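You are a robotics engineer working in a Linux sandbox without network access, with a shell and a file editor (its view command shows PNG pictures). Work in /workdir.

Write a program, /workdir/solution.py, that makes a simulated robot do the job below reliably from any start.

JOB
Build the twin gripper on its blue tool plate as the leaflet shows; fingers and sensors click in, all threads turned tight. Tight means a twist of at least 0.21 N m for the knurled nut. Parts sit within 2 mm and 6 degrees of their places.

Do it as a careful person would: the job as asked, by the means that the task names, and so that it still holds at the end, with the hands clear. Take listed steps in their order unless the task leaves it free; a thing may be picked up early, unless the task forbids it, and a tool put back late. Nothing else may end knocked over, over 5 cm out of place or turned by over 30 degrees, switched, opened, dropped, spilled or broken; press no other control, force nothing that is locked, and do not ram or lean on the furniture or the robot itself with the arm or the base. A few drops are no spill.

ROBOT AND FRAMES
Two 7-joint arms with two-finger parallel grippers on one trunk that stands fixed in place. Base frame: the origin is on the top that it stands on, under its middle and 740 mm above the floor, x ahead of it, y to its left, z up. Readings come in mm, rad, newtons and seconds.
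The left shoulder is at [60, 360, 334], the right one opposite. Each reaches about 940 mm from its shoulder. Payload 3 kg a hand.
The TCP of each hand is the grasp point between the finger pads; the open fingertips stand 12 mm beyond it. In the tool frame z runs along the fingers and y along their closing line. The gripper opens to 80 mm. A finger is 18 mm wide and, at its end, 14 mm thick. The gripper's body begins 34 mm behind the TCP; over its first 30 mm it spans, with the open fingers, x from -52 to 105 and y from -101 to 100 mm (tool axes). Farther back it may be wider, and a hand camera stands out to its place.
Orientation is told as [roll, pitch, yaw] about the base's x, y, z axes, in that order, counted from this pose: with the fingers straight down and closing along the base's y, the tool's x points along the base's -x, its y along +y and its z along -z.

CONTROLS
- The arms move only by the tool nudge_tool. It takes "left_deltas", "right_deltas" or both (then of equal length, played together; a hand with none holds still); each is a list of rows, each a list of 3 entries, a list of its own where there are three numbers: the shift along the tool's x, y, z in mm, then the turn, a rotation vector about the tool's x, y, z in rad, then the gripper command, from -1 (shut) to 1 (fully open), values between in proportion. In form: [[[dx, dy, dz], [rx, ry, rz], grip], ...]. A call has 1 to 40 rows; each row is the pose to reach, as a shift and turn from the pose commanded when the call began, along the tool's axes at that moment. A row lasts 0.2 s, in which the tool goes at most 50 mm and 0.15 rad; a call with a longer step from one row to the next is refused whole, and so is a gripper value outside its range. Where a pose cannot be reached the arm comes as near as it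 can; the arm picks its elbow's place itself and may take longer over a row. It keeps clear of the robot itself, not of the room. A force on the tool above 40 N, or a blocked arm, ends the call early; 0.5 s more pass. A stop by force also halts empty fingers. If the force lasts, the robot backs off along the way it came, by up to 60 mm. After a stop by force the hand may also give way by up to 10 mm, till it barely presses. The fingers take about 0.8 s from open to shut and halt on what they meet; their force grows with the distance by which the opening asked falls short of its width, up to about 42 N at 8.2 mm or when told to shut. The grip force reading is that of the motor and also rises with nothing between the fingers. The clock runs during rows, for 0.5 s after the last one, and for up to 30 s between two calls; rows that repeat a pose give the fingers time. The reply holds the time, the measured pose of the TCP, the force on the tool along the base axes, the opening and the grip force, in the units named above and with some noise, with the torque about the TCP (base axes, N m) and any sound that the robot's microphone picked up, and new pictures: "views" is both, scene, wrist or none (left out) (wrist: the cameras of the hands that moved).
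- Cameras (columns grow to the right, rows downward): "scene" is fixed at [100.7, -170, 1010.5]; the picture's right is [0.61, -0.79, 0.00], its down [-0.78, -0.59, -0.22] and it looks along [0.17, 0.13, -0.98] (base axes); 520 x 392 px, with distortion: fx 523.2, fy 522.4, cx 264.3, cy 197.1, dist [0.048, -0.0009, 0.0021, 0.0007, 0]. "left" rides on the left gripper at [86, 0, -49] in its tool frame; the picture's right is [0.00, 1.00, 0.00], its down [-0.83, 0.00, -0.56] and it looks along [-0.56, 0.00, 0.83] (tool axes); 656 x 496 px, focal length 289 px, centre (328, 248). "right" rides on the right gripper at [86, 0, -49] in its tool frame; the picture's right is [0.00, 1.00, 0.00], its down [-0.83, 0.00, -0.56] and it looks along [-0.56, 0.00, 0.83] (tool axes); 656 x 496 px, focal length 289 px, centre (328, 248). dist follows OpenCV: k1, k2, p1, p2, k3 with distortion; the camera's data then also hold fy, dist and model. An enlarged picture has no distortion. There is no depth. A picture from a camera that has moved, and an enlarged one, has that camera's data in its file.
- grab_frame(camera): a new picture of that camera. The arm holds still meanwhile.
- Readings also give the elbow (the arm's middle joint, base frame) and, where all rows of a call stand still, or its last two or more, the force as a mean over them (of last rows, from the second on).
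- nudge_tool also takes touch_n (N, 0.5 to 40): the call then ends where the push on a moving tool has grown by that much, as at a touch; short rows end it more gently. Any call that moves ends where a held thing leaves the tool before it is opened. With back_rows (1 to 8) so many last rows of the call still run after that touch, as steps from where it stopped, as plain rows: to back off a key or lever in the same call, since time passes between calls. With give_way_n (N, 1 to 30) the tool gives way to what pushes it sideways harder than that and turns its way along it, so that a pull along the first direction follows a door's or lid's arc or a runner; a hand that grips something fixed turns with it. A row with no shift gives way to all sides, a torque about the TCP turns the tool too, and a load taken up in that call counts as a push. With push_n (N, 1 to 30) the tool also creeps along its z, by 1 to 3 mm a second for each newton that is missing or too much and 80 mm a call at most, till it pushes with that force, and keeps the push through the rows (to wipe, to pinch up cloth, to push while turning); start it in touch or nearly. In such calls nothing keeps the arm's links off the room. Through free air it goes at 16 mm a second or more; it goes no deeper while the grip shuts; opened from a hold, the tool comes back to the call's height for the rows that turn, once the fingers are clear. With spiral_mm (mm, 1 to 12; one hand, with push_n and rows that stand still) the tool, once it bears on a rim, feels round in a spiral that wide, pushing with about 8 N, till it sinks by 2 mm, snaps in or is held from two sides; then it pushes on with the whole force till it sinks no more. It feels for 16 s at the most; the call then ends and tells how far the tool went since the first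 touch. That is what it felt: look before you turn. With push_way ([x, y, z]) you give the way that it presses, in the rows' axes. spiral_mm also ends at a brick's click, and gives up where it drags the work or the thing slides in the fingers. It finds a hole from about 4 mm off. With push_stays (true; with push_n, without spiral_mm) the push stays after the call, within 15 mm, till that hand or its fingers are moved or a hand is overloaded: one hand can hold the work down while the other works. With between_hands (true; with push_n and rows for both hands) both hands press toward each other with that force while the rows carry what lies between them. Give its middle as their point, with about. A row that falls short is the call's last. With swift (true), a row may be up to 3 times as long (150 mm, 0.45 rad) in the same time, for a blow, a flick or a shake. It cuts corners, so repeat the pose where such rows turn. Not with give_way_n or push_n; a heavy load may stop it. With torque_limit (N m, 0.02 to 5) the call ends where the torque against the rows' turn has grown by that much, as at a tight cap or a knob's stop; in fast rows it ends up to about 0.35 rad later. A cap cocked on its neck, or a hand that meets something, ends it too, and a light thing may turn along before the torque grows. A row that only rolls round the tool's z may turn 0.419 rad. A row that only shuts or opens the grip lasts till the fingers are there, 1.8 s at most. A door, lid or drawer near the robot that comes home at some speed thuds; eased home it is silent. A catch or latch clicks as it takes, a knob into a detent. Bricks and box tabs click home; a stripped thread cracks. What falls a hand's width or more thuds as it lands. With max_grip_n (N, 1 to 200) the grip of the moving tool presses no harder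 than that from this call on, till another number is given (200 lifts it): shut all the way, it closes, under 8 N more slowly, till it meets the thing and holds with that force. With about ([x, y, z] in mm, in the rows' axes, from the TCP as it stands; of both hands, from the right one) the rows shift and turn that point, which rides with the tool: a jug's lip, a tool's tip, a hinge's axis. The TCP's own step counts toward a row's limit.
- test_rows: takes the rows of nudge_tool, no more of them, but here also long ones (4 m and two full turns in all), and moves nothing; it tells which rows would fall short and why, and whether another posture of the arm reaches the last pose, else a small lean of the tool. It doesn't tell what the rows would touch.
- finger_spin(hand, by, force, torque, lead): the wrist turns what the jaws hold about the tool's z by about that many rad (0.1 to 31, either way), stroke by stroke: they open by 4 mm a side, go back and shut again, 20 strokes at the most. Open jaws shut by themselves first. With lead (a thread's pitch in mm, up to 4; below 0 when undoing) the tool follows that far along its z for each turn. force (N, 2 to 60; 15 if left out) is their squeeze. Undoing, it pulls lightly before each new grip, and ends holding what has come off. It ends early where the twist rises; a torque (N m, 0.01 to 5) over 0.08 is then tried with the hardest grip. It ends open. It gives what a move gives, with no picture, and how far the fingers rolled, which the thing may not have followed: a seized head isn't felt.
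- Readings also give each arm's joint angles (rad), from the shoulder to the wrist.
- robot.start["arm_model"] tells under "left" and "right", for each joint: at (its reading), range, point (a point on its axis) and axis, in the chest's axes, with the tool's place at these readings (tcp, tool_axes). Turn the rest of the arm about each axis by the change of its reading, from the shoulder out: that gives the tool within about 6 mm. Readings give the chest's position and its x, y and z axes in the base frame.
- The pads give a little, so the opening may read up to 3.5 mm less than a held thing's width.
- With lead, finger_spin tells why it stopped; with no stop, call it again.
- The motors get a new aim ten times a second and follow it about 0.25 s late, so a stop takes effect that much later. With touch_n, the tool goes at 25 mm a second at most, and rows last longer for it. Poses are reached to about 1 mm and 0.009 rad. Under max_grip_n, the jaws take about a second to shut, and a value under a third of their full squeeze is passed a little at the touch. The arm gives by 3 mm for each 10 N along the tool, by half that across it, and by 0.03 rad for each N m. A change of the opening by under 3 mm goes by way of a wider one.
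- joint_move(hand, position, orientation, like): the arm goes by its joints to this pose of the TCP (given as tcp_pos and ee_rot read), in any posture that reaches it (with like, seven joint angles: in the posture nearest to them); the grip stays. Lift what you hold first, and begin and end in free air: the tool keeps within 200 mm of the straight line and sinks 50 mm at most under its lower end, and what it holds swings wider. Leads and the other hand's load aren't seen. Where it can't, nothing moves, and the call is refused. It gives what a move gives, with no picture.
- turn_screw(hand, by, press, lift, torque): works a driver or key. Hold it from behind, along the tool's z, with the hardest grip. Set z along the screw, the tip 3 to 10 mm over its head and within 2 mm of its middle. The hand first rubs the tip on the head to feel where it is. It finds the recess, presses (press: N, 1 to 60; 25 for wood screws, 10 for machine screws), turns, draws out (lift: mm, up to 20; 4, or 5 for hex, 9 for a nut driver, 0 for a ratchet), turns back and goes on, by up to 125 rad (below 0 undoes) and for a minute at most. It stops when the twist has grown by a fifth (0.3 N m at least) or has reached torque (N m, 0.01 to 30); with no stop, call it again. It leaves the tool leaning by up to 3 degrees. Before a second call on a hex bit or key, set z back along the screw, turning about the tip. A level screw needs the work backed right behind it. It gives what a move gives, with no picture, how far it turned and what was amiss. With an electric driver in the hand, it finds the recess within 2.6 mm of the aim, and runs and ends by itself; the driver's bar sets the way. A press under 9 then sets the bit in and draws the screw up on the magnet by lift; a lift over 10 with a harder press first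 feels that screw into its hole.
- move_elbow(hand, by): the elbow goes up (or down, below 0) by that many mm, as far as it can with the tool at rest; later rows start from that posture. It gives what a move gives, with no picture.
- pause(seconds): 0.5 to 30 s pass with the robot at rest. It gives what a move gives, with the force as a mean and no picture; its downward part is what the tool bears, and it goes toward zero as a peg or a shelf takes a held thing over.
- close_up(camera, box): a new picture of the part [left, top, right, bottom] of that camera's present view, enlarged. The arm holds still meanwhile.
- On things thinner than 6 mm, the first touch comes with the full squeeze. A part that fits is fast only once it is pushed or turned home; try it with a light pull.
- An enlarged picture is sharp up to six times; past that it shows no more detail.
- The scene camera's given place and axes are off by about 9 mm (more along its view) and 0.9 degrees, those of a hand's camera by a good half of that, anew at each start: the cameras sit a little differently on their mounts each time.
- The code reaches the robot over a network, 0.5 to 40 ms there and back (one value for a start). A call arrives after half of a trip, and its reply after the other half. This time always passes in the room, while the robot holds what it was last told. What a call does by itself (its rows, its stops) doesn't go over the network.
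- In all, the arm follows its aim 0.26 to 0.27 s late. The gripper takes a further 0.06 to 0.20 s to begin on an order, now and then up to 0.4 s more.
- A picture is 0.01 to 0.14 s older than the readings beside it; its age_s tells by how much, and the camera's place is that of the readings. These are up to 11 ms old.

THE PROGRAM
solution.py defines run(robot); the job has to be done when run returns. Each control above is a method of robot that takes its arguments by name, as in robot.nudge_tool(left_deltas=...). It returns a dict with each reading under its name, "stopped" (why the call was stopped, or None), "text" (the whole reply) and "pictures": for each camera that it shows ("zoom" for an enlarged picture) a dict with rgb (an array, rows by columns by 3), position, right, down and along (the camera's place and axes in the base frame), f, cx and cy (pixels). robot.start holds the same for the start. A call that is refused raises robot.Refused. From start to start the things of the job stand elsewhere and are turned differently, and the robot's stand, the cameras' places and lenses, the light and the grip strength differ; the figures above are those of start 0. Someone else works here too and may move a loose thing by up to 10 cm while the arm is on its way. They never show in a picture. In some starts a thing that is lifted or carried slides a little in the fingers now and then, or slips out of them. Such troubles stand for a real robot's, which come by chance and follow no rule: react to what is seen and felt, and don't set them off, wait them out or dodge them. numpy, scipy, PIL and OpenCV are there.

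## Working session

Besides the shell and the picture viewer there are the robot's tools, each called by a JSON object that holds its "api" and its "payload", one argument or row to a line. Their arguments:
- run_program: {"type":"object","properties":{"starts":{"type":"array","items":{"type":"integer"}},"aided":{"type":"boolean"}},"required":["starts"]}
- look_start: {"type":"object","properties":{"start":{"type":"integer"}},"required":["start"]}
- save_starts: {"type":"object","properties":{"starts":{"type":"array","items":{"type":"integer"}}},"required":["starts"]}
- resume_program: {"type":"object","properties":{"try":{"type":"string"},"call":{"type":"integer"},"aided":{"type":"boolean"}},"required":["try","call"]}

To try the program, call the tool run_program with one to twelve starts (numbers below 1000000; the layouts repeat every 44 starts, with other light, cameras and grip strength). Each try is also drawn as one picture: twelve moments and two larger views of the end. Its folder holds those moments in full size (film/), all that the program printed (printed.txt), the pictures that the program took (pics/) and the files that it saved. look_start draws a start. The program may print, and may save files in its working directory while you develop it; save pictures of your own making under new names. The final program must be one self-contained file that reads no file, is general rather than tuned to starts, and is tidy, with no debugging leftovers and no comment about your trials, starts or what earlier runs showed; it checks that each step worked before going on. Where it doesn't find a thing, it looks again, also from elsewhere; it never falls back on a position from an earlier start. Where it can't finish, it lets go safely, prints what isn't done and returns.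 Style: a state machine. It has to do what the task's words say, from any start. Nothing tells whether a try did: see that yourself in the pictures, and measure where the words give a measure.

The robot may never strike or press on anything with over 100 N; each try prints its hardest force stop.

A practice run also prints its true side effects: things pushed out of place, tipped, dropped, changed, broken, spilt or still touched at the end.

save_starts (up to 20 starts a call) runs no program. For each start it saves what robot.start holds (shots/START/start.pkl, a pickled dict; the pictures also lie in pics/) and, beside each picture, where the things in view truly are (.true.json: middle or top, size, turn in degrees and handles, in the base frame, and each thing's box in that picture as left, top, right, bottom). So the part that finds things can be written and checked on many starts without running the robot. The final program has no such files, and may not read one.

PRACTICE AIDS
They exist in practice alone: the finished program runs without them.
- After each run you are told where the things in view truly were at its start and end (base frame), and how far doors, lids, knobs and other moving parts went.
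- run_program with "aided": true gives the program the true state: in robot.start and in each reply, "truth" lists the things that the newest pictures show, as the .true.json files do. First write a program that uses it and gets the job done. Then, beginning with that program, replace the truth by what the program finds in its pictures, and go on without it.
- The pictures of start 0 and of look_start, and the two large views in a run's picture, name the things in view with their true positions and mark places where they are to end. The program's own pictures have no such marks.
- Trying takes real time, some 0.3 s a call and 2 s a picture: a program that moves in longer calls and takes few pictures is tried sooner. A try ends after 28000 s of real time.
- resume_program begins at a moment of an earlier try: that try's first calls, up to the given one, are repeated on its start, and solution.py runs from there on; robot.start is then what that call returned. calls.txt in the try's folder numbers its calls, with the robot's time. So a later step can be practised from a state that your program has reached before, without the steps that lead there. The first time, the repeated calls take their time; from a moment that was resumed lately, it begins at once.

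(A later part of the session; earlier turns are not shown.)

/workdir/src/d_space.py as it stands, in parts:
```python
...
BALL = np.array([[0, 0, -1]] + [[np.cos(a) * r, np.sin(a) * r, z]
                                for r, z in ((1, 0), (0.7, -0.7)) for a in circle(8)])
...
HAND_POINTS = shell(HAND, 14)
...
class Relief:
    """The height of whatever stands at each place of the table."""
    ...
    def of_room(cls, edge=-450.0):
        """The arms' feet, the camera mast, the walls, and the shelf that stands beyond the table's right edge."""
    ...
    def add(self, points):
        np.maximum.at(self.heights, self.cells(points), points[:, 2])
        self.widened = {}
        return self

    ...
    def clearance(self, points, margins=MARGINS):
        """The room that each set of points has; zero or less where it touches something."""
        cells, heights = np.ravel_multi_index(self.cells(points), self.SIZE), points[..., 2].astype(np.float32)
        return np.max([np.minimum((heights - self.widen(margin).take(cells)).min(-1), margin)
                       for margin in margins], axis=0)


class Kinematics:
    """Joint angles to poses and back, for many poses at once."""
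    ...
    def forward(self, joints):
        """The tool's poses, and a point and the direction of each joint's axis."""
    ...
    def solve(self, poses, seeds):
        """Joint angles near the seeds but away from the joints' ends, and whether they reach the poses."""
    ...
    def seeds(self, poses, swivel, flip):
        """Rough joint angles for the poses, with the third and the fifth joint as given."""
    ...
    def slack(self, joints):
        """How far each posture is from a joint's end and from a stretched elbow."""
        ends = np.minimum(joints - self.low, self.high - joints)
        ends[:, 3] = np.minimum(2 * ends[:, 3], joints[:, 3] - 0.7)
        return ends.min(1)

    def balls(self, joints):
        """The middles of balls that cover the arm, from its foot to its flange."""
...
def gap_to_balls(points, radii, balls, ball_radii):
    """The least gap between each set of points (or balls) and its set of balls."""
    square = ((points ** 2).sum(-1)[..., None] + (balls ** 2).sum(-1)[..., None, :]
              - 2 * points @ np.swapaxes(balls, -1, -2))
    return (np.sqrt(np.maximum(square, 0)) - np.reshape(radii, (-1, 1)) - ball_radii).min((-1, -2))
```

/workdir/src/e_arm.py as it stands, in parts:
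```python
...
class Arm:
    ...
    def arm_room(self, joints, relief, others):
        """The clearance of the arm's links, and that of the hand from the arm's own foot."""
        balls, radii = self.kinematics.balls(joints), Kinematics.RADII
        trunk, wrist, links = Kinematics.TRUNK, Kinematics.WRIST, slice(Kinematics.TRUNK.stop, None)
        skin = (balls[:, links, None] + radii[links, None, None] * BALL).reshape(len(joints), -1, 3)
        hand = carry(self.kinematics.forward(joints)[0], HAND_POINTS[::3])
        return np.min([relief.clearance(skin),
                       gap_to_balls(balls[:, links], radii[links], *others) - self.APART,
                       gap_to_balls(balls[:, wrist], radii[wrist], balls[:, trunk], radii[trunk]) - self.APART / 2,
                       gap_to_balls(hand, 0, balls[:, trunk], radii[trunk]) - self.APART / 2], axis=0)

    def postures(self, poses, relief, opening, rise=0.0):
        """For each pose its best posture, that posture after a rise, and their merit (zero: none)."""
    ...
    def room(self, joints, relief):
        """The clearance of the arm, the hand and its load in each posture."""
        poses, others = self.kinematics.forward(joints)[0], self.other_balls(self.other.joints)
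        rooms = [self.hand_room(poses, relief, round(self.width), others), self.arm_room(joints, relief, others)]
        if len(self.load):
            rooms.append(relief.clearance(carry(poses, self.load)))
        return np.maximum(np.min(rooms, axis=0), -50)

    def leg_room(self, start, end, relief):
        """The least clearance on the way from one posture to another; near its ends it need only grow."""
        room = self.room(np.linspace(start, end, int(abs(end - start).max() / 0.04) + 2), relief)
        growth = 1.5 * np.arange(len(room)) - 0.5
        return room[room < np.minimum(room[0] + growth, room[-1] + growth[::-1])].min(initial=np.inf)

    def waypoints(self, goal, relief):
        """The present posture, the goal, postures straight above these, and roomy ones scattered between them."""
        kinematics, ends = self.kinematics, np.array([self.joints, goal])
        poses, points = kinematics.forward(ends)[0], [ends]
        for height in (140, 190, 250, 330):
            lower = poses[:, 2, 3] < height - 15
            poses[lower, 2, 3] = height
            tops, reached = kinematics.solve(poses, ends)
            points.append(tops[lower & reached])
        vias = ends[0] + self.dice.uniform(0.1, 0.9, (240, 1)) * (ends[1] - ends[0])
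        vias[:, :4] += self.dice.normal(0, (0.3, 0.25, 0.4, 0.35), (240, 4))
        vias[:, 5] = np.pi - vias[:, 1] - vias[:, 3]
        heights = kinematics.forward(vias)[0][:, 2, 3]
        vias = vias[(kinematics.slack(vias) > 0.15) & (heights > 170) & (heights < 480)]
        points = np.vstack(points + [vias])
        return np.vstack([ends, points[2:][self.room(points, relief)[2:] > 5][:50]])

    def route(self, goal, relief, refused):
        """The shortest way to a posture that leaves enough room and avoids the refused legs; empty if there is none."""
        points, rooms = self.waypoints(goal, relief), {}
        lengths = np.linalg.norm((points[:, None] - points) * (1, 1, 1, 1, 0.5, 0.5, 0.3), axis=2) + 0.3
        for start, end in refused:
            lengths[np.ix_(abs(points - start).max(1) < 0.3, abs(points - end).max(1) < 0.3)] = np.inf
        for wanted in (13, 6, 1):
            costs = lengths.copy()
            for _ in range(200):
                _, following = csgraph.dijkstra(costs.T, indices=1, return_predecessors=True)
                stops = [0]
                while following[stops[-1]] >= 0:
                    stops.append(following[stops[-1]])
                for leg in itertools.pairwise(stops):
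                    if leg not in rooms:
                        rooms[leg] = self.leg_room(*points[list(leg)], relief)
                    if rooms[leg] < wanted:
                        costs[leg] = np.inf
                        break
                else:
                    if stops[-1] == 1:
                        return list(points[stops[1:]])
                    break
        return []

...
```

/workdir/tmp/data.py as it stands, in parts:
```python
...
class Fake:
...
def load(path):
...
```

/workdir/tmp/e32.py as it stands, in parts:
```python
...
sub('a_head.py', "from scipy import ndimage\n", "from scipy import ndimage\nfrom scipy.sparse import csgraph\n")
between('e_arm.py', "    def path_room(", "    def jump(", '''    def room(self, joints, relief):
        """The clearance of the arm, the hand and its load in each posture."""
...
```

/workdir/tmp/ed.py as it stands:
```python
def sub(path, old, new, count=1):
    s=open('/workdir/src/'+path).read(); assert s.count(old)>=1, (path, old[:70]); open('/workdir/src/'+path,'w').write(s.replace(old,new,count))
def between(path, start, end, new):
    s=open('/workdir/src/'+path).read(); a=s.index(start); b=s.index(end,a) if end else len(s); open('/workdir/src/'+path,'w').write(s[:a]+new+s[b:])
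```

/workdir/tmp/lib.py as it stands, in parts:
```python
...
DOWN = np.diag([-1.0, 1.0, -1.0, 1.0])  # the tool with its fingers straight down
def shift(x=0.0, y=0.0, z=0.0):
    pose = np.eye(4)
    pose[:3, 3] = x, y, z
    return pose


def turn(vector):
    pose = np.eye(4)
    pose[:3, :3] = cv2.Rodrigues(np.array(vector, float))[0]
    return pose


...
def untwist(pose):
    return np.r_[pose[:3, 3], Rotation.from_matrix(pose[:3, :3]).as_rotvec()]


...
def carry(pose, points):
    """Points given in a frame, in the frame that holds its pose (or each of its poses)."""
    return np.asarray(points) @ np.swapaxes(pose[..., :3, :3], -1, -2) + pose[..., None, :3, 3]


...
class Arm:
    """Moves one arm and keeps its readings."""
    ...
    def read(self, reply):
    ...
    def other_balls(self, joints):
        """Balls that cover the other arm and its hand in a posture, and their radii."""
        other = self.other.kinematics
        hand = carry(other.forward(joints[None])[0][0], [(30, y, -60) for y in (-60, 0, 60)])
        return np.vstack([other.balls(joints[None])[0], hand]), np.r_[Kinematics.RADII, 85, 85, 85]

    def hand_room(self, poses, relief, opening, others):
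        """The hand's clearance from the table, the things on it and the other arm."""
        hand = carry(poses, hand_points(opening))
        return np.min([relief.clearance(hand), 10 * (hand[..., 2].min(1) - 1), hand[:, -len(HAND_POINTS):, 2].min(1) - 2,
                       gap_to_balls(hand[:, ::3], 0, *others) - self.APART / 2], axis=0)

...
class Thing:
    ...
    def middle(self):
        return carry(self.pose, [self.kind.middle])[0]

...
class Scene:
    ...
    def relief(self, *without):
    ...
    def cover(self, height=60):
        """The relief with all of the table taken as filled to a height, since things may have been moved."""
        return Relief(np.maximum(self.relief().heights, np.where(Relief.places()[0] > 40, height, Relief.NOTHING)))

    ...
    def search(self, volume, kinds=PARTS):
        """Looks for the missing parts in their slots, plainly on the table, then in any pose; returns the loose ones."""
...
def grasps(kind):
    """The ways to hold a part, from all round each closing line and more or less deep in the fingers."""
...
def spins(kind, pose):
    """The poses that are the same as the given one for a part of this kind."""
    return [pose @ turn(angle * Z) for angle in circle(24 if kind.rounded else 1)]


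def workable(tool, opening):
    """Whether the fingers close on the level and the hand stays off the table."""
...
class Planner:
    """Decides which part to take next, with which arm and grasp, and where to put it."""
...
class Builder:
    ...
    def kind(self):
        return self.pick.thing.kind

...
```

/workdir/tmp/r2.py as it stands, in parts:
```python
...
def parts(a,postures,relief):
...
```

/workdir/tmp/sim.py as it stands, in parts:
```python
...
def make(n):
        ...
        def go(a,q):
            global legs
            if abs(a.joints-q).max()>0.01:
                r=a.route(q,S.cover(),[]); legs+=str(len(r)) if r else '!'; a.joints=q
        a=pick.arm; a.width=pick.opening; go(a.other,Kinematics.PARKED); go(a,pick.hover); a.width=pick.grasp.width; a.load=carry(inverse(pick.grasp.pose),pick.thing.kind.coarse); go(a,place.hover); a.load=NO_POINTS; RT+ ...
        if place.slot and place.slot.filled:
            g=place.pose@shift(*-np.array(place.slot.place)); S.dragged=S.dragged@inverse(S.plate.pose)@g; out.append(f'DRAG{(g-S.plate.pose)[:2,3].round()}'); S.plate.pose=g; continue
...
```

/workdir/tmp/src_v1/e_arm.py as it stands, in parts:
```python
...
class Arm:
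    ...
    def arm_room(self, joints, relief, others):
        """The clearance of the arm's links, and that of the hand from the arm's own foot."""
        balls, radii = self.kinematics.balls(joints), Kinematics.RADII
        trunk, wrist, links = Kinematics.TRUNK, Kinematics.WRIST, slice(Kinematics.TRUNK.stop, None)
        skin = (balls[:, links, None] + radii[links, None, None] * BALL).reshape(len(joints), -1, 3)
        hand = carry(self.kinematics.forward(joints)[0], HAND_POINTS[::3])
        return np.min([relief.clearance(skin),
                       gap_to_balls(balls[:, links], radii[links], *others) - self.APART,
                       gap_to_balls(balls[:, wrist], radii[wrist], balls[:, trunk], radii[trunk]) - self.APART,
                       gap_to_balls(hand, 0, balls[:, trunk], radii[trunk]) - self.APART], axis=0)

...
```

```bash
cd /workdir/tmp; cat > r4.py <<'EOF'
from data import *
import re
rows=[]
def gaps(a,q):
    q=np.array([q]); balls,radii=a.kinematics.balls(q),Kinematics.RADII; trunk=Kinematics.TRUNK
    hand=carry(a.kinematics.forward(q)[0],HAND_POINTS[::3]); others=a.other_balls(a.other.joints)
    rel=ROOM
    skin=(balls[:,5:,None]+radii[5:,None,None]*BALL).reshape(1,-1,3)
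    return np.r_[[gap_to_balls(balls[:,i:i+1],radii[i:i+1],balls[:,trunk],radii[trunk])[0] for i in (12,13,14,15,16)],gap_to_balls(hand,0,balls[:,trunk],radii[trunk]),gap_to_balls(balls[:,5:],radii[5:],*others),gap_to_balls(hand,0,*others),rel.clearance(skin),rel.clearance(hand)].round().astype(int)
ROOM=Relief.of_room()
seen=set()
for f in sorted(glob.glob(f'/workdir/runs/{sys.argv[1]}*/log.pkl')):
    log=pickle.load(open(f,'rb')); F=Fake(); F.start=log[0][2]; A={s:Arm(F,s) for s in('left','right')}; A['left'].other,A['right'].other=A['right'],A['left']
    for i,(n,kw,r,tag) in enumerate(log):
        side=kw.get('hand') or ('left' if 'left_deltas' in kw else 'right'); a=A[side]
        if isinstance(r,dict) and 'left_joint angles' in r:
            for x in A.values(): x.read(r)
            m=re.search(r'\(row \d+: (.*?);',r['text'])
            why=m[1][:28] if m else (r['stopped'][:28] if r['stopped'] and n=='joint_move' else None)
            q=a.joints
            if not why and n in('joint_move','nudge_tool'):
                g=gaps(a,q)
                if g[:6].min()<30: why='ok'
        elif isinstance(r,str) and n=='joint_move': why='refused'; q=np.array(kw['like'])
        else: why=None
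        if why:
            key=(f,side,why,tuple((q[:6]/0.3).round()))
            if key not in seen:
                seen.add(key); print(f.split('/')[-2][9:],i,side[0],why,q.round(1),a.kinematics.forward(q[None])[0][0,:3,3].round().astype(int),gaps(a,q))
EOF
python r4.py 026 > r4.txt; grep -v ' ok ' r4.txt | cut -c1-170; grep ' ok ' r4.txt | head -20
```

```text
16 52 r refused [ 0.4 -0.3 -0.   2.5 -0.   1.2 -3.2] [ 415 -214  266] [242 267 275 358 329 290 -32 -46  24  24]
16 55 r refused [ 0.3 -0.4 -0.   2.6 -0.   1.2 -2.9] [ 405 -263  300] [228 250 253 335 304 260 -16   7  14  24]
16 56 r refused [ 0.2 -0.5 -0.   2.6  0.   1.2 -2.7] [ 397 -286  314] [  221   241   243   323   291   233     1    35 -1351    24]
16 62 r refused [ 0.5 -0.3 -0.   2.4 -0.   1.3 -3.2] [ 415 -213  322] [265 294 298 377 341 291  11  -7  24  24]
16 70 r refused [ 0.8  0.3 -0.   2.1 -0.   0.7 -2.9] [487  40 178] [334 376 381 470 476 456 -15  48  24  24]
16 75 r refused [ 0.7  0.3  0.1  2.1 -0.   0.7 -2.9] [489  42 197] [333 376 383 472 476 464  -2  49  24  24]
16 88 r refused [ 0.7  0.3  0.   2.  -0.   0.8 -2.9] [519  30 191] [348 393 401 490 494 478  -1  64  24  24]
16 90 r refused [ 0.2  0.4  0.6  2.1 -0.3  0.7 -3.2] [468  59 178] [280 322 343 428 434 428 -26  54  24  24]
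16 91 r refused [ 0.4  0.3  0.3  2.  -0.2  0.8 -3. ] [502  39 203] [320 365 380 468 469 465  -2  61  24  24]
16 99 r refused [ 0.1  0.3  0.7  2.1 -0.2  0.8 -3.2] [470  59 215] [287 328 346 433 434 426 -15  52  24  24]
16 110 r refused [ 0.8 -0.  -0.   2.5 -0.2  0.4 -2.7] [442  13 250] [238 268 283 369 386 362 -49 -15  24  24]
16 111 r refused [ 0.5  0.1  0.4  2.2 -0.2  0.6 -3. ] [455  47 234] [266 302 323 407 416 417 -30  27  24  24]
16 116 r refused [ 0.8 -0.2  0.   2.4 -0.1  0.6 -2.8] [442  13 330] [260 291 307 393 400 383 -35  18  24  24]
16 119 r refused [ 0.4 -0.1  0.4  2.3 -0.1  0.7 -2.9] [450  28 326] [266 299 313 401 403 403  -9  32  24  24]
16 124 r refused [ 0.6  0.1  0.2  2.4 -0.3  0.6 -2.7] [427  33 221] [242 275 298 380 391 392 -34  -7  24  24]
16 126 r refused [ 0.4  0.   0.5  2.3 -0.2  0.8 -2.8] [407  42 254] [253 288 307 394 391 385 -32  13  24  24]
16 130 r refused [ 0.7  0.1  0.   2.2 -0.1  0.8 -1.9] [489 -12 232] [314 354 363 452 450 389 -15 -24  24  24]
16 145 r refused [ 0.9 -0.  -0.1  2.4 -0.5  0.6 -2. ] [442  13 250] [246 283 300 388 395 344 -43 -37  24  24]
16 146 r refused [ 0.8  0.1 -0.   2.2 -0.3  0.7 -1.9] [468  15 246] [287 327 346 434 437 383 -29 -25  24  24]
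16 147 r refused [ 0.7  0.1  0.   2.2 -0.2  0.8 -1.9] [476  18 243] [307 348 364 451 452 398 -16 -20  24  24]
16 150 r refused [ 0.9  0.3  0.   2.1 -0.3  0.8 -1.9] [434  90 190] [316 363 386 470 475 424 -11  18  24  24]
16 157 r refused [ 0.7  0.2  0.4  2.1 -0.4  0.8 -1.9] [335 145 233] [279 324 354 435 438 390 -27  59  24  24]
16 158 r refused [ 0.8  0.2  0.3  2.1 -0.4  0.8 -1.9] [389 116 214] [295 339 366 449 453 403 -11  33  24  24]
16 163 r refused [ 1.   0.2 -0.1  2.3 -0.5  0.7 -1.4] [442  13 186] [265 306 323 410 414 361 -46 -47  24  24]
16 164 r refused [ 0.9  0.2  0.   2.2 -0.4  0.7 -1.6] [426  61 197] [282 325 356 436 443 391 -15  -9  24  24]
16 168 r refused [ 1.   0.3 -0.1  2.1 -0.5  0.8 -1.5] [441  88 195] [310 359 381 469 472 416 -11  19  24  24]
16 175 r refused [ 0.7  0.2 -0.   2.3 -0.1  0.7 -1.4] [468 -32 178] [289 323 331 421 423 357 -51 -59  24  24]
16 176 r refused [ 0.7  0.2  0.1  2.2 -0.3  0.8 -1.5] [448  28 196] [290 330 351 437 440 381 -30 -32  24  24]
16 182 r refused [ 0.8  0.1  0.   2.2 -0.1  0.8 -1.4] [460   8 211] [302 341 354 442 442 379 -27 -40  24  24]
16 188 r refused [ 0.8  0.2  0.   2.2 -0.1  0.8 -1.4] [448  41 191] [314 354 364 453 455 392 -13 -18  24  24]
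16 194 r refused [ 0.5  0.1  0.1  2.6  0.5  0.4 -1.4] [442 -86 155] [258 273 247 332 346 297 -60 -75  24  24]
16 197 r refused [ 0.5  0.   0.   2.5  0.4  0.5 -1.4] [ 484 -121  181] [276 297 276 354 367 319 -25 -52  24  24]
16 199 r refused [ 0.5 -0.  -0.1  2.6  0.4  0.6 -1.4] [ 468 -201  172] [253 269 235 314 322 272 -42  -6  24  24]
16 205 r refused [ 0.4  0.  -0.   2.5  0.5  0.5 -1.4] [ 486 -156  171] [272 291 264 340 353 306 -30 -29  24  24]
16 206 r refused [ 0.4  0.  -0.1  2.5  0.4  0.6 -1.4] [ 503 -194  180] [279 299 265 343 352 304 -19   3  24  24]
16 209 r refused [ 0.7 -0.  -0.   2.3 -0.   0.9 -0.8] [442 -39 250] [286 320 327 417 407 352 -22 -42  24  24]
16 216 r refused [ 0.7  0.1 -0.   2.4 -0.1  0.7 -0.8] [442 -39 178] [273 304 312 402 402 349 -61 -61  24  24]
16 222 r refused [ 0.9 -0.1 -0.   2.3 -0.   0.9 -0.8] [385  20 280] [288 322 330 420 408 350 -21 -29  24  24]
16 227 r refused [ 0.7 -0.   0.   2.7  0.4  0.2 -0.7] [392 -73 155] [ 208  218  201  276  301  252 -107  -73   24   24]
16 231 r refused [ 0.9 -0.1  0.   2.5  0.2  0.7 -0.7] [332  24 219] [269 292 282 369 369 310 -61 -67  24  24]
16 265 r refused [ 0.4 -0.  -0.   2.4 -0.   1.1 -0.1] [ 430 -200  203] [257 285 292 378 354 262 -25 -56  24  24]
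16 283 r refused [ 0.4 -0.  -0.1  2.4 -0.1  0.8 -0.3] [ 535 -239  226] [268 299 297 388 383 317 -17  29  24  24]
16 290 r refused [ 0.6 -0.1 -0.1  2.6 -0.4  0.9 -0.8] [ 429 -200  203] [203 230 248 336 320 250 -58 -62  24  24]
16 291 r refused [ 0.5 -0.1 -0.1  2.5 -0.3  0.9 -0.7] [ 486 -238  230] [230 260 274 364 350 297 -39  -9  24  24]
16 292 r refused [ 0.4 -0.1 -0.1  2.4 -0.3  0.9 -0.6] [ 513 -262  244] [244 275 287 377 365 313 -19  23  24  24]
16 299 r refused [ 0.6 -0.2 -0.1  2.7 -0.6  0.7 -1.2] [ 429 -200  203] [162 186 214 302 296 235 -76 -42  24  24]
16 300 r refused [ 0.4 -0.2 -0.3  2.6 -0.5  0.8 -1. ] [ 489 -311  236] [204 225 235 323 314 252 -32  60  24  24]
16 304 r refused [ 0.4 -0.3 -0.1  2.8 -0.5  0.6 -1.1] [ 423 -285  191] [131 147 170 259 258 202 -35  23  24  24]
16 305 r refused [ 0.4 -0.3 -0.2  2.7 -0.5  0.7 -1. ] [ 468 -325  221] [178 200 208 297 290 234 -29  57  24  24]
16 309 r refused [ 0.6 -0.1 -0.1  2.4 -0.5  0.9 -1.1] [ 512 -174  272] [239 275 295 382 373 310 -36   1  24  24]
16 310 r refused [ 0.5 -0.2 -0.2  2.5 -0.5  0.8 -1. ] [ 514 -273  259] [226 253 265 353 344 281 -37  47  24  24]
16 311 r refused [ 0.4 -0.2 -0.3  2.5 -0.5  0.8 -1. ] [ 507 -319  252] [217 240 250 338 328 267 -18  70  24  24]
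16 313 r refused [ 1.3 -0.1 -0.8  2.5 -0.3  1.1 -0.4] [ 430 -200  203] [206 226 227 313 290 213 -37 -70  24  24]
16 314 r refused [ 0.8 -0.2 -0.6  2.5 -0.4  0.9 -0.7] [ 471 -276  221] [205 226 230 318 301 247 -36  14  24  24]
16 315 r refused [ 0.6 -0.2 -0.4  2.5 -0.4  0.9 -0.8] [ 486 -318  232] [206 226 232 321 307 250 -18  57  24  24]
16 316 r refused [ 0.5 -0.2 -0.4  2.6 -0.4  0.8 -0.9] [ 491 -340  238] [206 226 233 322 310 252  -6  80  24  24]
16 322 r refused [ 0.9 -0.1 -0.5  2.3 -0.4  0.9 -0.7] [ 526 -174  262] [255 284 289 379 369 317 -17 -16  24  24]
16 323 r refused [ 0.6 -0.1 -0.4  2.4 -0.4  0.8 -0.8] [ 522 -265  255] [234 259 266 355 345 289 -21  39  24  24]
16 326 r refused [ 1.  -0.2 -0.8  2.7 -0.3  0.7 -1.5] [ 456 -245  195] [160 172 172 263 260 205 -51  32  24  24]
16 327 r refused [ 0.7 -0.2 -0.5  2.6 -0.4  0.7 -1.2] [ 483 -296  223] [187 203 206 296 290 231 -29  61  24  24]
16 331 r refused [ 0.7 -0.2 -0.5  2.6 -0.4  0.8 -1.1] [ 482 -326  222] [185 202 206 296 287 227 -11  74  24  24]
16 337 r refused [ 0.8 -0.2 -0.7  2.6 -0.4  0.7 -1.4] [ 489 -300  205] [181 197 199 289 285 230 -13  85  24  24]
16 343 r refused [ 0.5 -0.3 -0.4  2.8 -0.6  0.6 -1.6] [ 443 -292  195] [143 154 164 252 254 201 -26  49  24  24]
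16 359 r refused [ 0.  -0.2  0.1  2.8  0.5  0.6 -1.9] [ 430 -300  172] [199 205 181 264 271 205 -10  91  24  24]
16 380 r refused [-0.4 -0.3  0.7  2.7  0.3  0.7 -1.5] [ 430 -252  195] [159 167 152 243 239 186 -61  10  24  24]
16 384 r refused [-0.3 -0.2  0.4  2.7  0.4  0.6 -1.6] [ 451 -324  186] [181 189 173 263 263 211 -17  89  24  24]
16 391 r refused [-0.5 -0.3  0.8  2.7  0.3  0.7 -1.5] [ 440 -266  190] [172 181 164 255 249 193 -51  36  24  24]
16 392 r refused [-0.5 -0.3  0.6  2.8  0.3  0.7 -1.5] [ 437 -321  189] [164 172 156 247 243 189 -35  73  24  24]
16 764 r refused [ 0.4  0.1 -0.1  2.3  0.   0.7  0.3] [ 558 -219  206] [295 328 322 412 411 350 -25 -18  24  24]
21 331 r refused [ 0.5 -0.  -0.   2.8 -0.   0.4 -0.1] [ 402 -189  124] [168 180 189 275 279 208 -71 -11  24  24]
21 339 r refused [ 0.5 -0.2 -0.   2.8 -0.   0.6 -0.1] [ 402 -189  190] [174 187 195 284 283 210 -24  -9  24  24]
21 345 r refused [ 0.5 -0.1 -0.   2.6 -0.   0.6 -0.1] [ 435 -159  189] [210 229 236 326 325 253 -21   1  24  24]
24 86 l stopped (left hand): the hel [ 1.   0.3  0.   2.3 -0.   0.5 -2. ] [325 -84 104] [283 316 323 409 412 353 215 233  24  24]
24 154 l stopped (left hand): the hel [ 0.3  0.1  0.1  2.6 -0.   0.5 -0.7] [477 211 136] [217 237 245 332 340 291 469 536  24  24]
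26 45 r refused [ 0.4 -0.3 -0.   2.9 -0.   0.8 -3.2] [ 325 -242  154] [137 145 156 244 232 187 -32  -8  24  24]
26 53 r refused [ 0.4 -0.3 -0.1  2.9 -0.   0.7 -3.1] [ 363 -250  163] [144 152 157 246 241 213 -20  -4  24  24]
3 44 r refused [ 0.5 -0.2 -0.1  2.6 -0.6  0.7 -1.2] [ 458 -223  203] [173 198 225 313 309 252 -45  17  24  24]
3 49 r refused [ 0.6 -0.1 -0.3  2.6 -0.5  0.7 -1.2] [ 489 -276  204] [204 224 233 322 317 258 -28  68  24  24]
3 51 r refused [ 0.5 -0.3 -0.1  2.6 -0.5  0.8 -1.3] [ 458 -223  250] [185 212 236 324 312 249 -28  35  24  24]
3 54 r refused [ 0.5 -0.3 -0.2  2.5 -0.5  0.9 -1.3] [ 477 -248  271] [209 239 250 338 323 255  -3  68  24  24]
3 57 r refused [ 0.6 -0.4 -0.1  2.5 -0.5  1.  -1.2] [ 465 -194  338] [214 246 277 361 343 266  -3  57   8  24]
3 62 r refused [ 0.5 -0.1 -0.1  2.5 -0.4  0.9 -0.8] [ 458 -223  203] [213 242 259 348 333 264 -24  23  24  24]
3 63 r refused [ 0.6 -0.2 -0.2  2.5 -0.4  0.9 -1. ] [ 473 -236  245] [217 247 260 348 332 262  -9  45  24  24]
3 72 r refused [ 0.6 -0.2 -0.1  2.5 -0.4  1.  -0.9] [ 463 -222  249] [228 260 275 362 341 269  -5  31  24  24]
3 85 r refused [-0.4 -0.3  0.8  2.7  0.9  0.5  1.7] [ 458 -223  203] [200 203 152 228 239 211   0  28  24  24]
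3 88 r refused [-0.2 -0.3  0.6  2.6  0.8  0.6  1.4] [ 464 -163  235] [229 238 196 278 280 230  18  24  24  24]
3 89 r refused [-0.1 -0.2  0.6  2.6  0.7  0.7  1.2] [ 464 -138  250] [243 254 217 301 300 248  31  24  24  24]
3 90 r refused [-0.3 -0.2  0.5  2.6  0.7  0.8  1.3] [ 490 -242  248] [249 261 222 306 300 241  53  75  24  24]
3 91 r refused [-0.2 -0.2  0.5  2.5  0.7  0.8  1.2] [ 481 -179  256] [253 266 230 316 310 252  44  50  24  24]
3 92 r refused [-0.1 -0.2  0.5  2.5  0.6  0.8  1.1] [ 473 -147  261] [254 269 234 320 315 257  43  40  24  24]
3 94 r refused [-0.3 -0.3  0.5  2.6  0.8  0.8  1.4] [ 463 -215  253] [236 245 203 286 278 218  25  40  24  24]
3 102 r refused [ 0.4 -0.2 -0.1  2.7 -0.6  0.5 -1.7] [ 458 -223  203] [136 157 197 271 287 239 -65  48  24  24]
3 103 r refused [ 0.4 -0.2  0.   2.6 -0.3  0.7 -0.9] [ 489 -208  244] [203 229 256 339 340 288 -14  46  24  24]
3 109 r refused [ 0.5 -0.5 -0.   2.6 -0.4  0.8 -2. ] [ 458 -223  330] [183 207 235 320 312 254 -21  42   4  24]
3 112 r refused [ 0.4 -0.4 -0.   2.6 -0.3  0.9 -1.7] [ 467 -218  331] [200 225 253 336 329 262  -4  51  14  24]
3 113 r refused [ 0.4 -0.4  0.   2.5 -0.3  0.9 -1.5] [ 472 -216  331] [208 234 262 344 336 271   5  57  14  24]
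3 117 r refused [ 0.3 -0.3 -0.1  2.6 -0.5  0.8 -1.6] [ 491 -286  283] [193 221 252 336 329 264  -9  71  24  24]
3 118 r refused [ 0.3 -0.3 -0.1  2.5 -0.5  0.9 -1.5] [ 492 -295  296] [203 232 261 346 334 265   3  74  24  24]
3 274 l refused [ 0.3  0.2  1.   2.3  0.8  0.6 -1. ] [ 128 -182  211] [287 304 258 334 346 324 131  92  24  24]
3 435 r refused [-1.  -0.2  0.9  2.9 -2.5 -0.3 -0.6] [ 277 -322  120] [ 76  82  95  15  44  54 461 524  24  24]
3 441 r the arm would meet the robot [-1.1 -0.1  1.1  2.9 -2.5 -0.2 -0.6] [ 278 -323  103] [ 68  74  89   9  47  60 477 529  24  24]
3 464 r refused [-0.  -0.2  0.1  2.9  0.1 -0.3  0. ] [ 528 -338  267] [138 145 151 211 259 266 509 614  24  24]
3 469 r refused [ 0.9 -0.2 -0.7  2.9  2.6 -0.3  0.7] [ 278 -366  120] [135 136 108  22  51  56 547 564  24  24]
3 470 r refused [ 0.5 -0.2 -0.3  2.9  1.4 -0.3  0.3] [ 437 -444  196] [208 205 135 126 163 169 533 687  24  24]
3 475 r the arm would meet the robot [ 1.1 -0.1 -1.   2.9  2.8 -0.2  0.5] [ 279 -366   97] [122 123 100  11  52  65 522 569  24  24]
3 477 r the arm would meet the robot [ 1.2 -0.  -1.1  2.9  2.8 -0.2  0.5] [ 278 -366   95] [119 121  97   8  51  64 521 570  24  24]
3 498 r refused [ 0.7 -0.  -0.6  2.8 -0.  -0.4 -0.7] [ 568 -332  248] [169 174 150 204 256 250 520 631  24  24]
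3 499 r refused [ 0.8 -0.1 -0.7  2.8  1.3 -0.3 -0. ] [ 457 -454  189] [203 200 130 128 166 169 532 694  24  24]
3 505 r refused [ 0.5  0.1 -0.6  2.7 -2.7 -0.5 -2.1] [ 317 -318  120] [133 153 189 122 140  91 511 552  24  24]
3 506 r refused [ 0.7  0.  -0.7  2.7 -1.3 -0.4 -1.4] [ 477 -209  199] [ 85 107 164 184 231 209 512 560  24  24]
3 703 r refused [-1.4 -0.2  1.2  2.9  1.1  0.7 -2.7] [ 348 -406   92] [140 135  75 144 156 106  -3  48  24  24]
3 704 r refused [-0.4 -0.  -0.1  2.5  0.6  0.8 -1.7] [ 477 -519  184] [297 316 265 337 340 283  45 125  24  24]
3 709 r refused [-0.9 -0.2  0.6  2.6  0.9  0.8 -2.3] [ 512 -438  238] [254 264 215 292 292 237  46  85  24  24]
3 710 r refused [-0.5 -0.1  0.1  2.5  0.7  0.8 -1.9] [ 509 -497  227] [296 314 276 353 356 298  47 120  24  24]
3 711 r refused [-0.3 -0.  -0.2  2.4  0.6  0.8 -1.7] [ 499 -533  211] [312 329 277 350 353 301  46 144  24  24]
3 713 r refused [-0.9 -0.2  0.4  2.5  0.8  0.8 -2.1] [ 506 -540  266] [284 300 258 340 336 277  46 150  24  24]
3 719 r refused [-0.4 -0.1  0.2  2.9  0.9  0.5 -2.6] [ 348 -406   92] [174 172 127 207 194 124  -7  48  24  24]
3 720 r refused [-0.3 -0.  -0.1  2.7  0.7  0.7 -2. ] [ 437 -470  140] [260 271 215 281 290 226  46  85  24  24]
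3 725 r refused [-0.5 -0.5  0.2  3.   0.6  0.9 -2.3] [ 348 -406  190] [155 154 125 212 197 127  21  19  24  24]
3 726 r refused [-0.3 -0.3 -0.1  2.7  0.5  0.9 -1.9] [ 423 -456  230] [242 253 206 281 275 217  55  53  24  24]
3 731 r refused [-0.5 -0.2  0.   2.6  0.6  0.8 -2. ] [ 456 -520  241] [254 266 236 309 313 256  51 111  24  24]
3 733 r refused [-0.3 -0.3 -0.2  2.6  0.5  0.9 -1.8] [ 444 -486  238] [260 274 223 299 295 239  54  81  24  24]
3 745 r refused [-0.6 -0.1 -0.3  2.4  0.8  0.8 -0.9] [ 407 -714  266] [316 331 272 336 346 300  47 282   8  24]
3 748 r refused [-0.4 -0.1 -0.4  2.6  0.8  0.7 -1.3] [ 425 -630  213] [281 291 230 292 304 272  48 195   8  24]
3 750 r refused [-0.6 -0.2 -0.3  2.7  0.8  0.7 -1.2] [ 387 -636  214] [263 269 207 267 280 251  49 191  24  24]
3 754 r refused [-0.4 -0.3 -0.5  2.6  0.8  0.8 -1.1] [ 422 -615  280] [269 277 216 279 286 246  54 199   4  24]
3 755 r refused [-0.3 -0.2 -0.4  2.6  0.8  0.7 -1.4] [ 427 -580  221] [257 263 202 264 274 236  52 150   8  24]
3 758 r refused [-0.2 -0.2 -0.5  2.7  0.8  0.7 -1.5] [ 427 -572  206] [254 259 197 259 270 229  52 143   8  24]
5 675 r refused [ 0.8 -0.2 -0.5  2.7 -1.   0.6 -1.2] [ 470 -270  195] [122 141 180 256 262 213 502 564  24  24]
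7 80 r refused [ 0.7  0.2  0.5  2.2  0.5  0.8 -1.9] [260 175 221] [332 362 335 422 423 367 153 194  24  24]
7 81 r refused [ 0.2  0.2  0.9  2.5  1.5  0.2 -1.1] [292  90 149] [282 291 225 252 290 295 233 224  24  24]
9 446 r refused [ 1.4 -0.1 -0.7  2.8  2.5 -0.3 -1.8] [ 318 -267  132] [176 178 140  61  88  80 447 479  24  24]
9 475 r refused [ 2.1  0.2 -1.7  2.5  1.4  0.4  0.4] [ 547 -143  246] [271 280 212 245 278 270 422 523  24  24]
9 476 r refused [ 1.6  0.1 -1.1  2.6  2.   0.1 -0.8] [ 469 -218  153] [232 237 177 137 185 185 455 530  24  24]
9 540 r refused [ 0.3 -0.2  0.3  2.6 -1.4  0.8  0.1] [ 506 -170  298] [134 166 231 260 293 259 374 447  24  24]
1 538 r ok [ 1.3 -0.3 -1.   3.  -1.   0.9 -0.3] [ 318 -315  106] [ 28  37  74 150 150 104 476 498  14  24]
3 439 r ok [-1.  -0.2  0.9  2.9 -2.5 -0.3 -0.6] [ 276 -322  120] [ 75  80  94  15  44  54 459 524  24  24]
3 473 r ok [ 0.9 -0.2 -0.7  2.9  2.6 -0.3  0.6] [ 278 -366  120] [136 137 110  24  53  57 545 564  24  24]
```

```bash
cd /workdir/tmp; python - <<'EOF'
from ed import *
sub('e_arm.py','balls[:, trunk], radii[trunk]) - self.APART / 2,\n','balls[:, trunk], radii[trunk]) - self.APART,\n')
s=open('sim.py').read()
s=s.replace("legs+=str(len(r)) if r else '!'; a.joints=q","legs+=str(len(r)) if r else '!'\n                if not r: pickle.dump((a.side,a.joints,q,a.other.joints,a.width,a.load,S.cover().heights,n),open(f'/workdir/tmp/fail_{int(time.time()*10)%100000}.pkl','wb'))\n                a.joints=q")
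open('sim.py','w').write(s)
EOF
rm -f fail_*; export OMP_NUM_THREADS=1; R=/workdir/runs/026_start; (timeout 500 python sim.py ${R}26/scene.pkl x > s1.txt 2>&1 &  timeout 500 python sim.py ${R}1/scene.pkl x > s2.txt 2>&1; wait); cat > r5.py <<'EOF'
from r2 import *
for f in glob.glob('fail_*.pkl'):
    side,q0,q1,qo,w,load,h,n=pickle.load(open(f,'rb')); arms,S=make(n); a=arms[side=='right']; a.joints,a.other.joints,a.width,a.load=q0,qo,w,load; R=Relief(h)
    print(side,q0,q1,a.kinematics.forward(np.array([q0,q1]))[0][:,:3,3].round(),a.room(np.array([q0,q1]),R))
    W=a.waypoints(q1,R); print(len(W),'from start',sum(a.leg_room(q0,p,R)>1 for p in W[1:]),'to goal',sum(a.leg_room(p,q1,R)>1 for p in W[2:]))
    for p in W[[0,2,3,4,5,6,7,8]]: print('  ',a.kinematics.forward(p[None])[0][0,:3,3].round(),a.leg_room(p,q1,R),parts(a,[p,q1],R)[:5])
    t=time.time(); print(len(a.route(q1,R,[])),time.time()-t)
EOF
python r5.py
```

```text
left [ 0.7   0.22 -1.5   2.25  0.2   0.85 -0.8 ] [ 1.12  0.55  0.    1.86 -0.    0.73 -0.71] [[ 432.  738.  261.]
 [ 340. -216.  124.]] [24. 24.]
52 from start 27 to goal 22
   [432. 738. 261.] -50.0 ('hrel', np.float64(-1786.0), np.int64(25), 39, array([605.,  94., 170.]))
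   [ 340. -216.  140.] inf ('hrel', np.float64(24.0), np.int64(0), 2, array([ 340., -216.,  140.]))
   [ 340. -216.  190.] 24.0 ('hrel', np.float64(24.0), np.int64(0), 5, array([ 340., -216.,  190.]))
   [ 340. -216.  250.] 24.0 ('hrel', np.float64(24.0), np.int64(0), 8, array([ 340., -216.,  250.]))
   [432. 738. 330.] -50.0 ('hrel', np.float64(-1750.0), np.int64(33), 50, array([605.,  75., 201.]))
   [ 340. -216.  330.] 24.0 ('hrel', np.float64(24.0), np.int64(0), 12, array([ 340., -216.,  330.]))
   [458. 768. 173.] -50.0 ('hrel', np.float64(-1873.0), np.int64(18), 31, array([618., 150.,  77.]))
   [589. 524. 299.] -50.0 ('hrel', np.float64(-1715.0), np.int64(25), 47, array([607.,  86., 227.]))
2 1.0458307266235352
left [ 0.7   0.22 -1.5   2.25  0.2   0.85 -0.8 ] [ 1.21  0.82  0.    1.38 -0.    0.94 -0.36] [[ 432.  738.  261.]
 [ 318. -327.  120.]] [24. 24.]
52 from start 21 to goal 28
   [432. 738. 261.] -50.0 ('hrel', np.float64(-1799.0), np.int64(22), 39, array([675., 104., 208.]))
   [ 318. -327.  140.] inf ('hrel', np.float64(24.0), np.int64(0), 2, array([ 318., -327.,  140.]))
   [ 318. -327.  190.] 24.0 ('loth', np.float64(22.0), np.int64(0), 4, array([ 318., -327.,  190.]))
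   [ 318. -327.  250.] inf ('loth', np.float64(8.0), np.int64(0), 7, array([ 318., -327.,  250.]))
   [432. 738. 330.] -50.0 ('hrel', np.float64(-1741.0), np.int64(29), 50, array([672.,  77., 263.]))
   [526. 767. 198.] -50.0 ('hrel', np.float64(-1936.0), np.int64(15), 31, array([705., 180.,  84.]))
   [606. 518. 326.] -50.0 ('hrel', np.float64(-1689.0), np.int64(19), 47, array([672., 119., 312.]))
   [ 411. -210.  461.] -1.099570440967625 ('loth', np.float64(-1.0), np.int64(4), 22, array([ 400., -247.,  398.]))
0 1.1973257064819336
right [ 0.7   0.22 -1.5   2.25  0.2   0.85 -0.8 ] [ 0.88  0.74  0.12  1.7   0.19  0.47 -0.77] [[ 433. -737.  260.]
 [ 450.  244.   91.]] [24.   16.84]
47 from start 27 to goal 14
   [ 433. -737.  260.] -50.0 ('hrel', np.float64(-1861.0), np.int64(27), 42, array([ 673., -106.,  146.]))
   [450. 244. 140.] inf ('hrel', np.float64(17.0), np.int64(3), 4, array([450., 244.,  91.]))
   [450. 244. 190.] inf ('hrel', np.float64(17.0), np.int64(5), 6, array([450., 244.,  91.]))
   [450. 244. 250.] 24.0 ('hrel', np.float64(17.0), np.int64(7), 8, array([450., 244.,  91.]))
   [ 433. -737.  330.] -50.0 ('hrel', np.float64(-1828.0), np.int64(35), 53, array([675., -82., 179.]))
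   [450. 244. 330.] 24.0 ('hrel', np.float64(17.0), np.int64(12), 13, array([450., 244.,  91.]))
   [ 595. -531.  310.] -50.0 ('hrel', np.float64(-1790.0), np.int64(35), 50, array([612.,  44., 152.]))
   [398. 248. 289.] 24.0 ('hrel', np.float64(17.0), np.int64(18), 19, array([450., 244.,  91.]))
2 1.146333932876587
```

```bash
cd /workdir/tmp; python - <<'EOF'
from ed import *
between('e_arm.py',"        vias = ends[0] + self.dice","        return np.vstack([ends, points[2:]",'''        vias = ends[0] + self.dice.uniform(0.1, 0.9, (100, 1)) * (ends[1] - ends[0])
        vias[:, :4] += self.dice.normal(0, (0.2, 0.2, 0.35, 0.25), (100, 4))
        vias[:, 5] = np.pi - vias[:, 1] - vias[:, 3]
        poses = kinematics.forward(vias)[0]
        poses[:, :3, 3] = np.clip(poses[:, :3, 3], (250, -750, 180), (500, 750, 400))
        vias, reached = kinematics.solve(poses, vias)
        points = np.vstack(points + [vias[reached & (kinematics.slack(vias) > 0.12)]])
''')
sub('e_arm.py',"> 5][:50]])","> 5][:36]])")
sub('e_arm.py',"for _ in range(200):","for _ in range(300):")
EOF
cat > r6.py <<'EOF'
from r2 import *
for f in glob.glob('fail_*.pkl'):
    side,q0,q1,qo,w,load,h,n=pickle.load(open(f,'rb')); arms,S=make(n); a=arms[side=='right']; a.joints,a.other.joints,a.width,a.load=q0,qo,w,load; R=Relief(h)
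    t=time.time(); print([len(a.route(q1,R,[])) for _ in range(8)],(time.time()-t)/8)
# random pairs
rng=np.random.default_rng(1)
for n in ('/workdir/runs/026_start21/last.pkl','/workdir/runs/026_start3/last.pkl','19'):
  arms,S=make(n)
  for a in arms:
    a.other.joints=Kinematics.PARKED; a.width=25
    T=np.array([shift(rng.uniform(100,540),rng.uniform(-520,330),40)@turn(rng.uniform(0,6.3)*Z)@DOWN@turn(rng.choice([0,0,0,.5,-.5,1.1,-1.1])*Y) for _ in range(200)])
    _,H,m=a.postures(T,S.relief(),25,75); H=list(H[m>0][:30]); H[::4]=[Kinematics.PARKED]*len(H[::4]); out=[]; t=time.time()
    for p,q in zip(H,H[1:]): a.joints=p; out.append(len(a.route(q,S.cover(),[])))
    print(n[-20:],a.side,''.join(map(str,out)),round((time.time()-t)/len(out),2))
EOF
python r6.py
```

```text
[2, 2, 2, 2, 2, 2, 2, 2] 0.20080730319023132
[2, 2, 2, 2, 2, 2, 2, 2] 0.19014421105384827
[3, 3, 3, 3, 3, 3, 4, 3] 0.39537733793258667
026_start21/last.pkl left 21122122211321122112222222122 0.22
026_start21/last.pkl right 31212322121213222112212232212 0.33
/026_start3/last.pkl left 21222123212321122212211221122 0.23
/026_start3/last.pkl right 21131123221312221223211122221 0.22
19 left 2112311231133223221331 0.37
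19 right 111121121213322222212222222 0.17
```

```bash
cd /workdir/tmp; cat show.py; cat > r7.py <<'EOF'
from r2 import *
arms,S=make(sys.argv[1]); at=np.array(eval(sys.argv[2]))
th=min(S.loose,key=lambda t:np.linalg.norm(t.middle[:2]-at)); print(th.kind.name,th.middle,untwist(th.pose))
R=S.relief(th); P=Planner(S,arms)
for a in arms:
    a.other.joints=Kinematics.PARKED; others=a.other_balls(Kinematics.PARKED); K=a.kinematics; out=[]
    for g in grasps(th.kind):
      for pose in spins(th.kind,th.pose)[::2]:
        T=pose@g.pose
        if not workable(T,g.width+8): continue
        hr=a.hand_room(T[None],R,g.width+8,others)[0]; best=None
        if hr<0: continue
        for sw,fl,sh in a.STYLES:
            q,ok=K.solve(T[None],K.seeds(T[None],sw,fl))
            if ok[0]:
                h,ok2=K.solve((shift(z=75)@T)[None],q)
                a.width=g.width+8; p=parts(a,[q[0],h[0]],R); r=(min(p[1],100*(min(K.slack(q)[0],K.slack(h)[0])-0.1)),p[0],p[1],K.slack(q)[0].round(2),ok2[0],q[0].round(1))
                if best is None or r[0]>best[0]: best=r
        if best: out.append((best[0],g.width,round(np.degrees(g.lean)),T[:3,2].round(1),round(hr),best[1:]))
    print(a.side,len(out))
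    for o in sorted(out,key=lambda o:-o[0])[:5]: print('  ',*o)
EOF
python r7.py /workdir/runs/026_start7/last.pkl 205,324 | sed 's/np.float64//g'; python show.py /workdir/runs/026_start7/last.pkl
```

```text
from sim import *
ims=[]
for n in sys.argv[1:]:
    arms,S=make(n); H=S.relief().heights
    a,b=Relief.cells(np.array([[0,-620.],[600,300.]]))
    im=cv2.applyColorMap((np.sqrt(H[a[0]:a[1],b[0]:b[1]].clip(0,120)/120)*255).astype(np.uint8),cv2.COLORMAP_VIRIDIS); im=cv2.resize(im[::-1,::-1],None,fx=1.6,fy=1.6,interpolation=0)
    for t in S.loose:
        m=t.middle; cv2.putText(im,t.kind.name.replace(' finger','').split()[-1]+f' {m[0]:.0f},{m[1]:.0f}',(int((300-m[1])*.8)+8,int((600-m[0])*.8)-8),0,.35,(255,255,255),1)
    cv2.putText(im,n,(3,14),0,.5,(0,0,255),1); ims.append(im)
sheet(ims,min(2,len(ims)))
gripper body [204.75 323.65  29.  ] [225.17 341.31   0.     0.     0.    -0.86]
left 0
right 0
```

View /workdir/tmp/a.png

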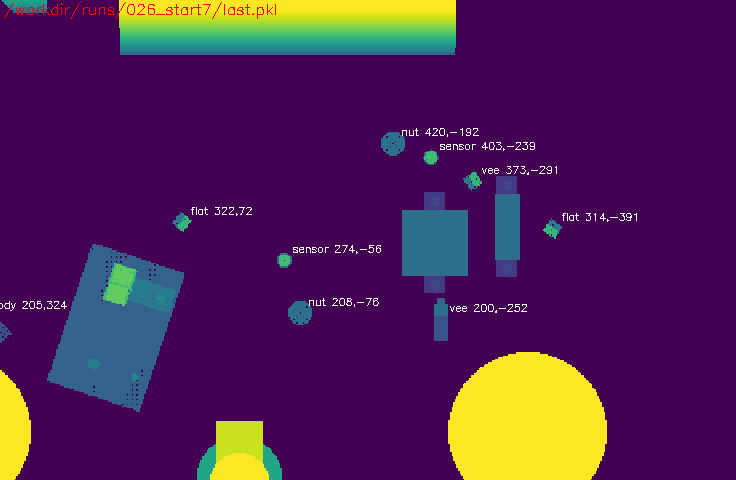

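View /workdir/runs/026_start7/film.png

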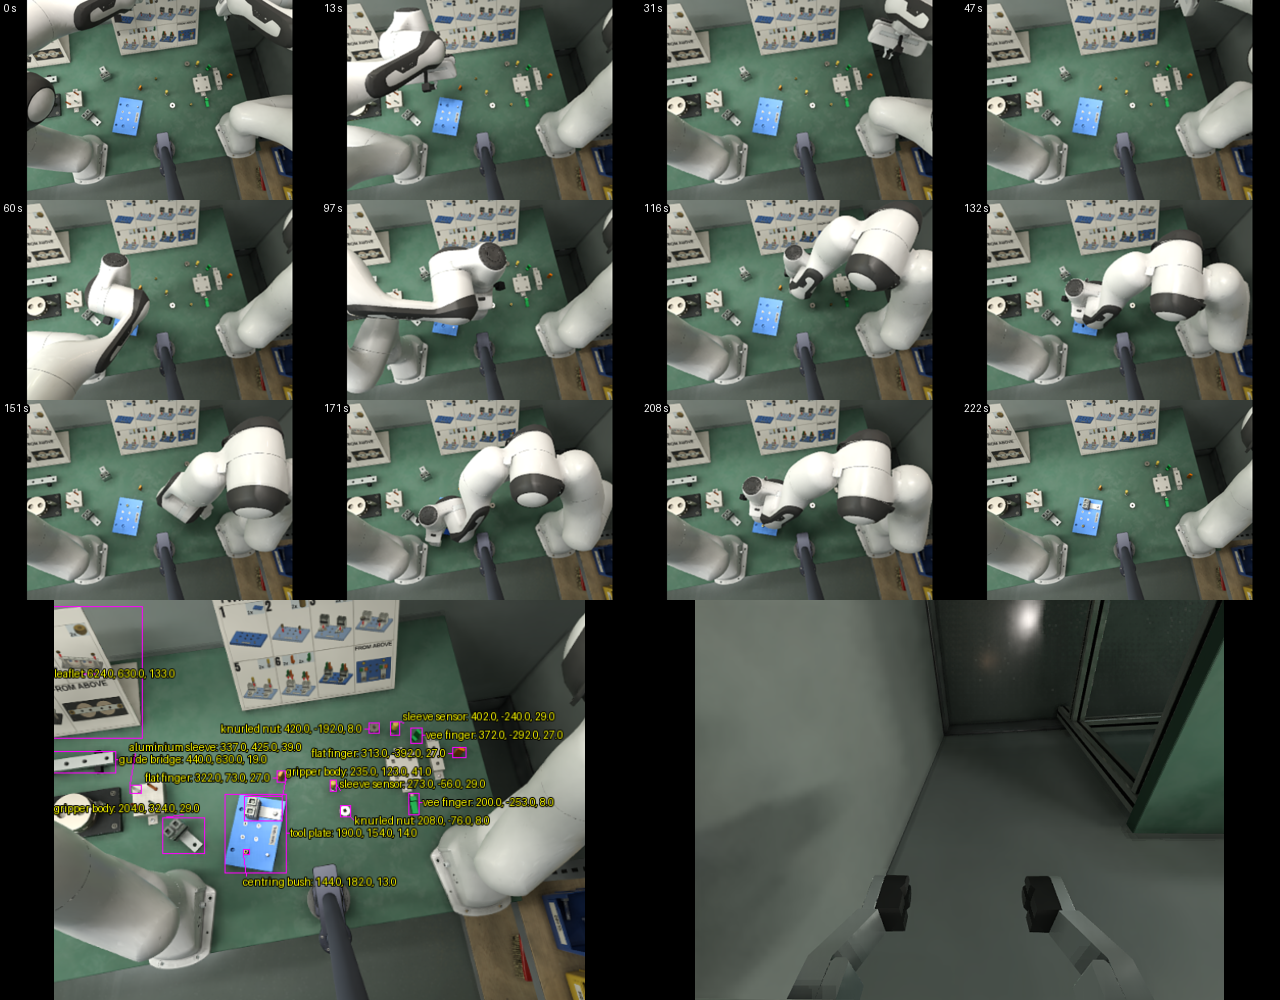

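```bash
cd /workdir/tmp; sed -i 's/a,b=Relief.cells(np.array(\[\[0,-620.\],\[600,300.\]\]))/a,b=Relief.cells(np.array([[0,-620.],[600,480.]]))/; s/(300-m\[1\])/(480-m[1])/' show.py; python show.py /workdir/runs/026_start7/last.pkl; ls ../runs/026_start7/pics | head -20; python - <<'EOF'
import cv2,glob
fs=sorted(glob.glob('/workdir/runs/026_start7/pics/*left.png'))[1:5]
import numpy as np
a=cv2.imread('/workdir/tmp/a.png'); ims=[cv2.resize(cv2.imread(f)[::-1,::-1],(440,333)) for f in fs[1:3]]
cv2.imwrite('/workdir/tmp/a.png',np.vstack([a,np.hstack(ims)]))
EOF
```

```text
000_left.json
000_left.png
000_right.json
000_right.png
000_scene.json
000_scene.png
007_left.json
007_left.png
009_left.json
009_left.png
011_left.json
011_left.png
014_left.json
014_left.png
016_left.json
016_left.png
022_right.json
022_right.png
026_right.json
026_right.png
```

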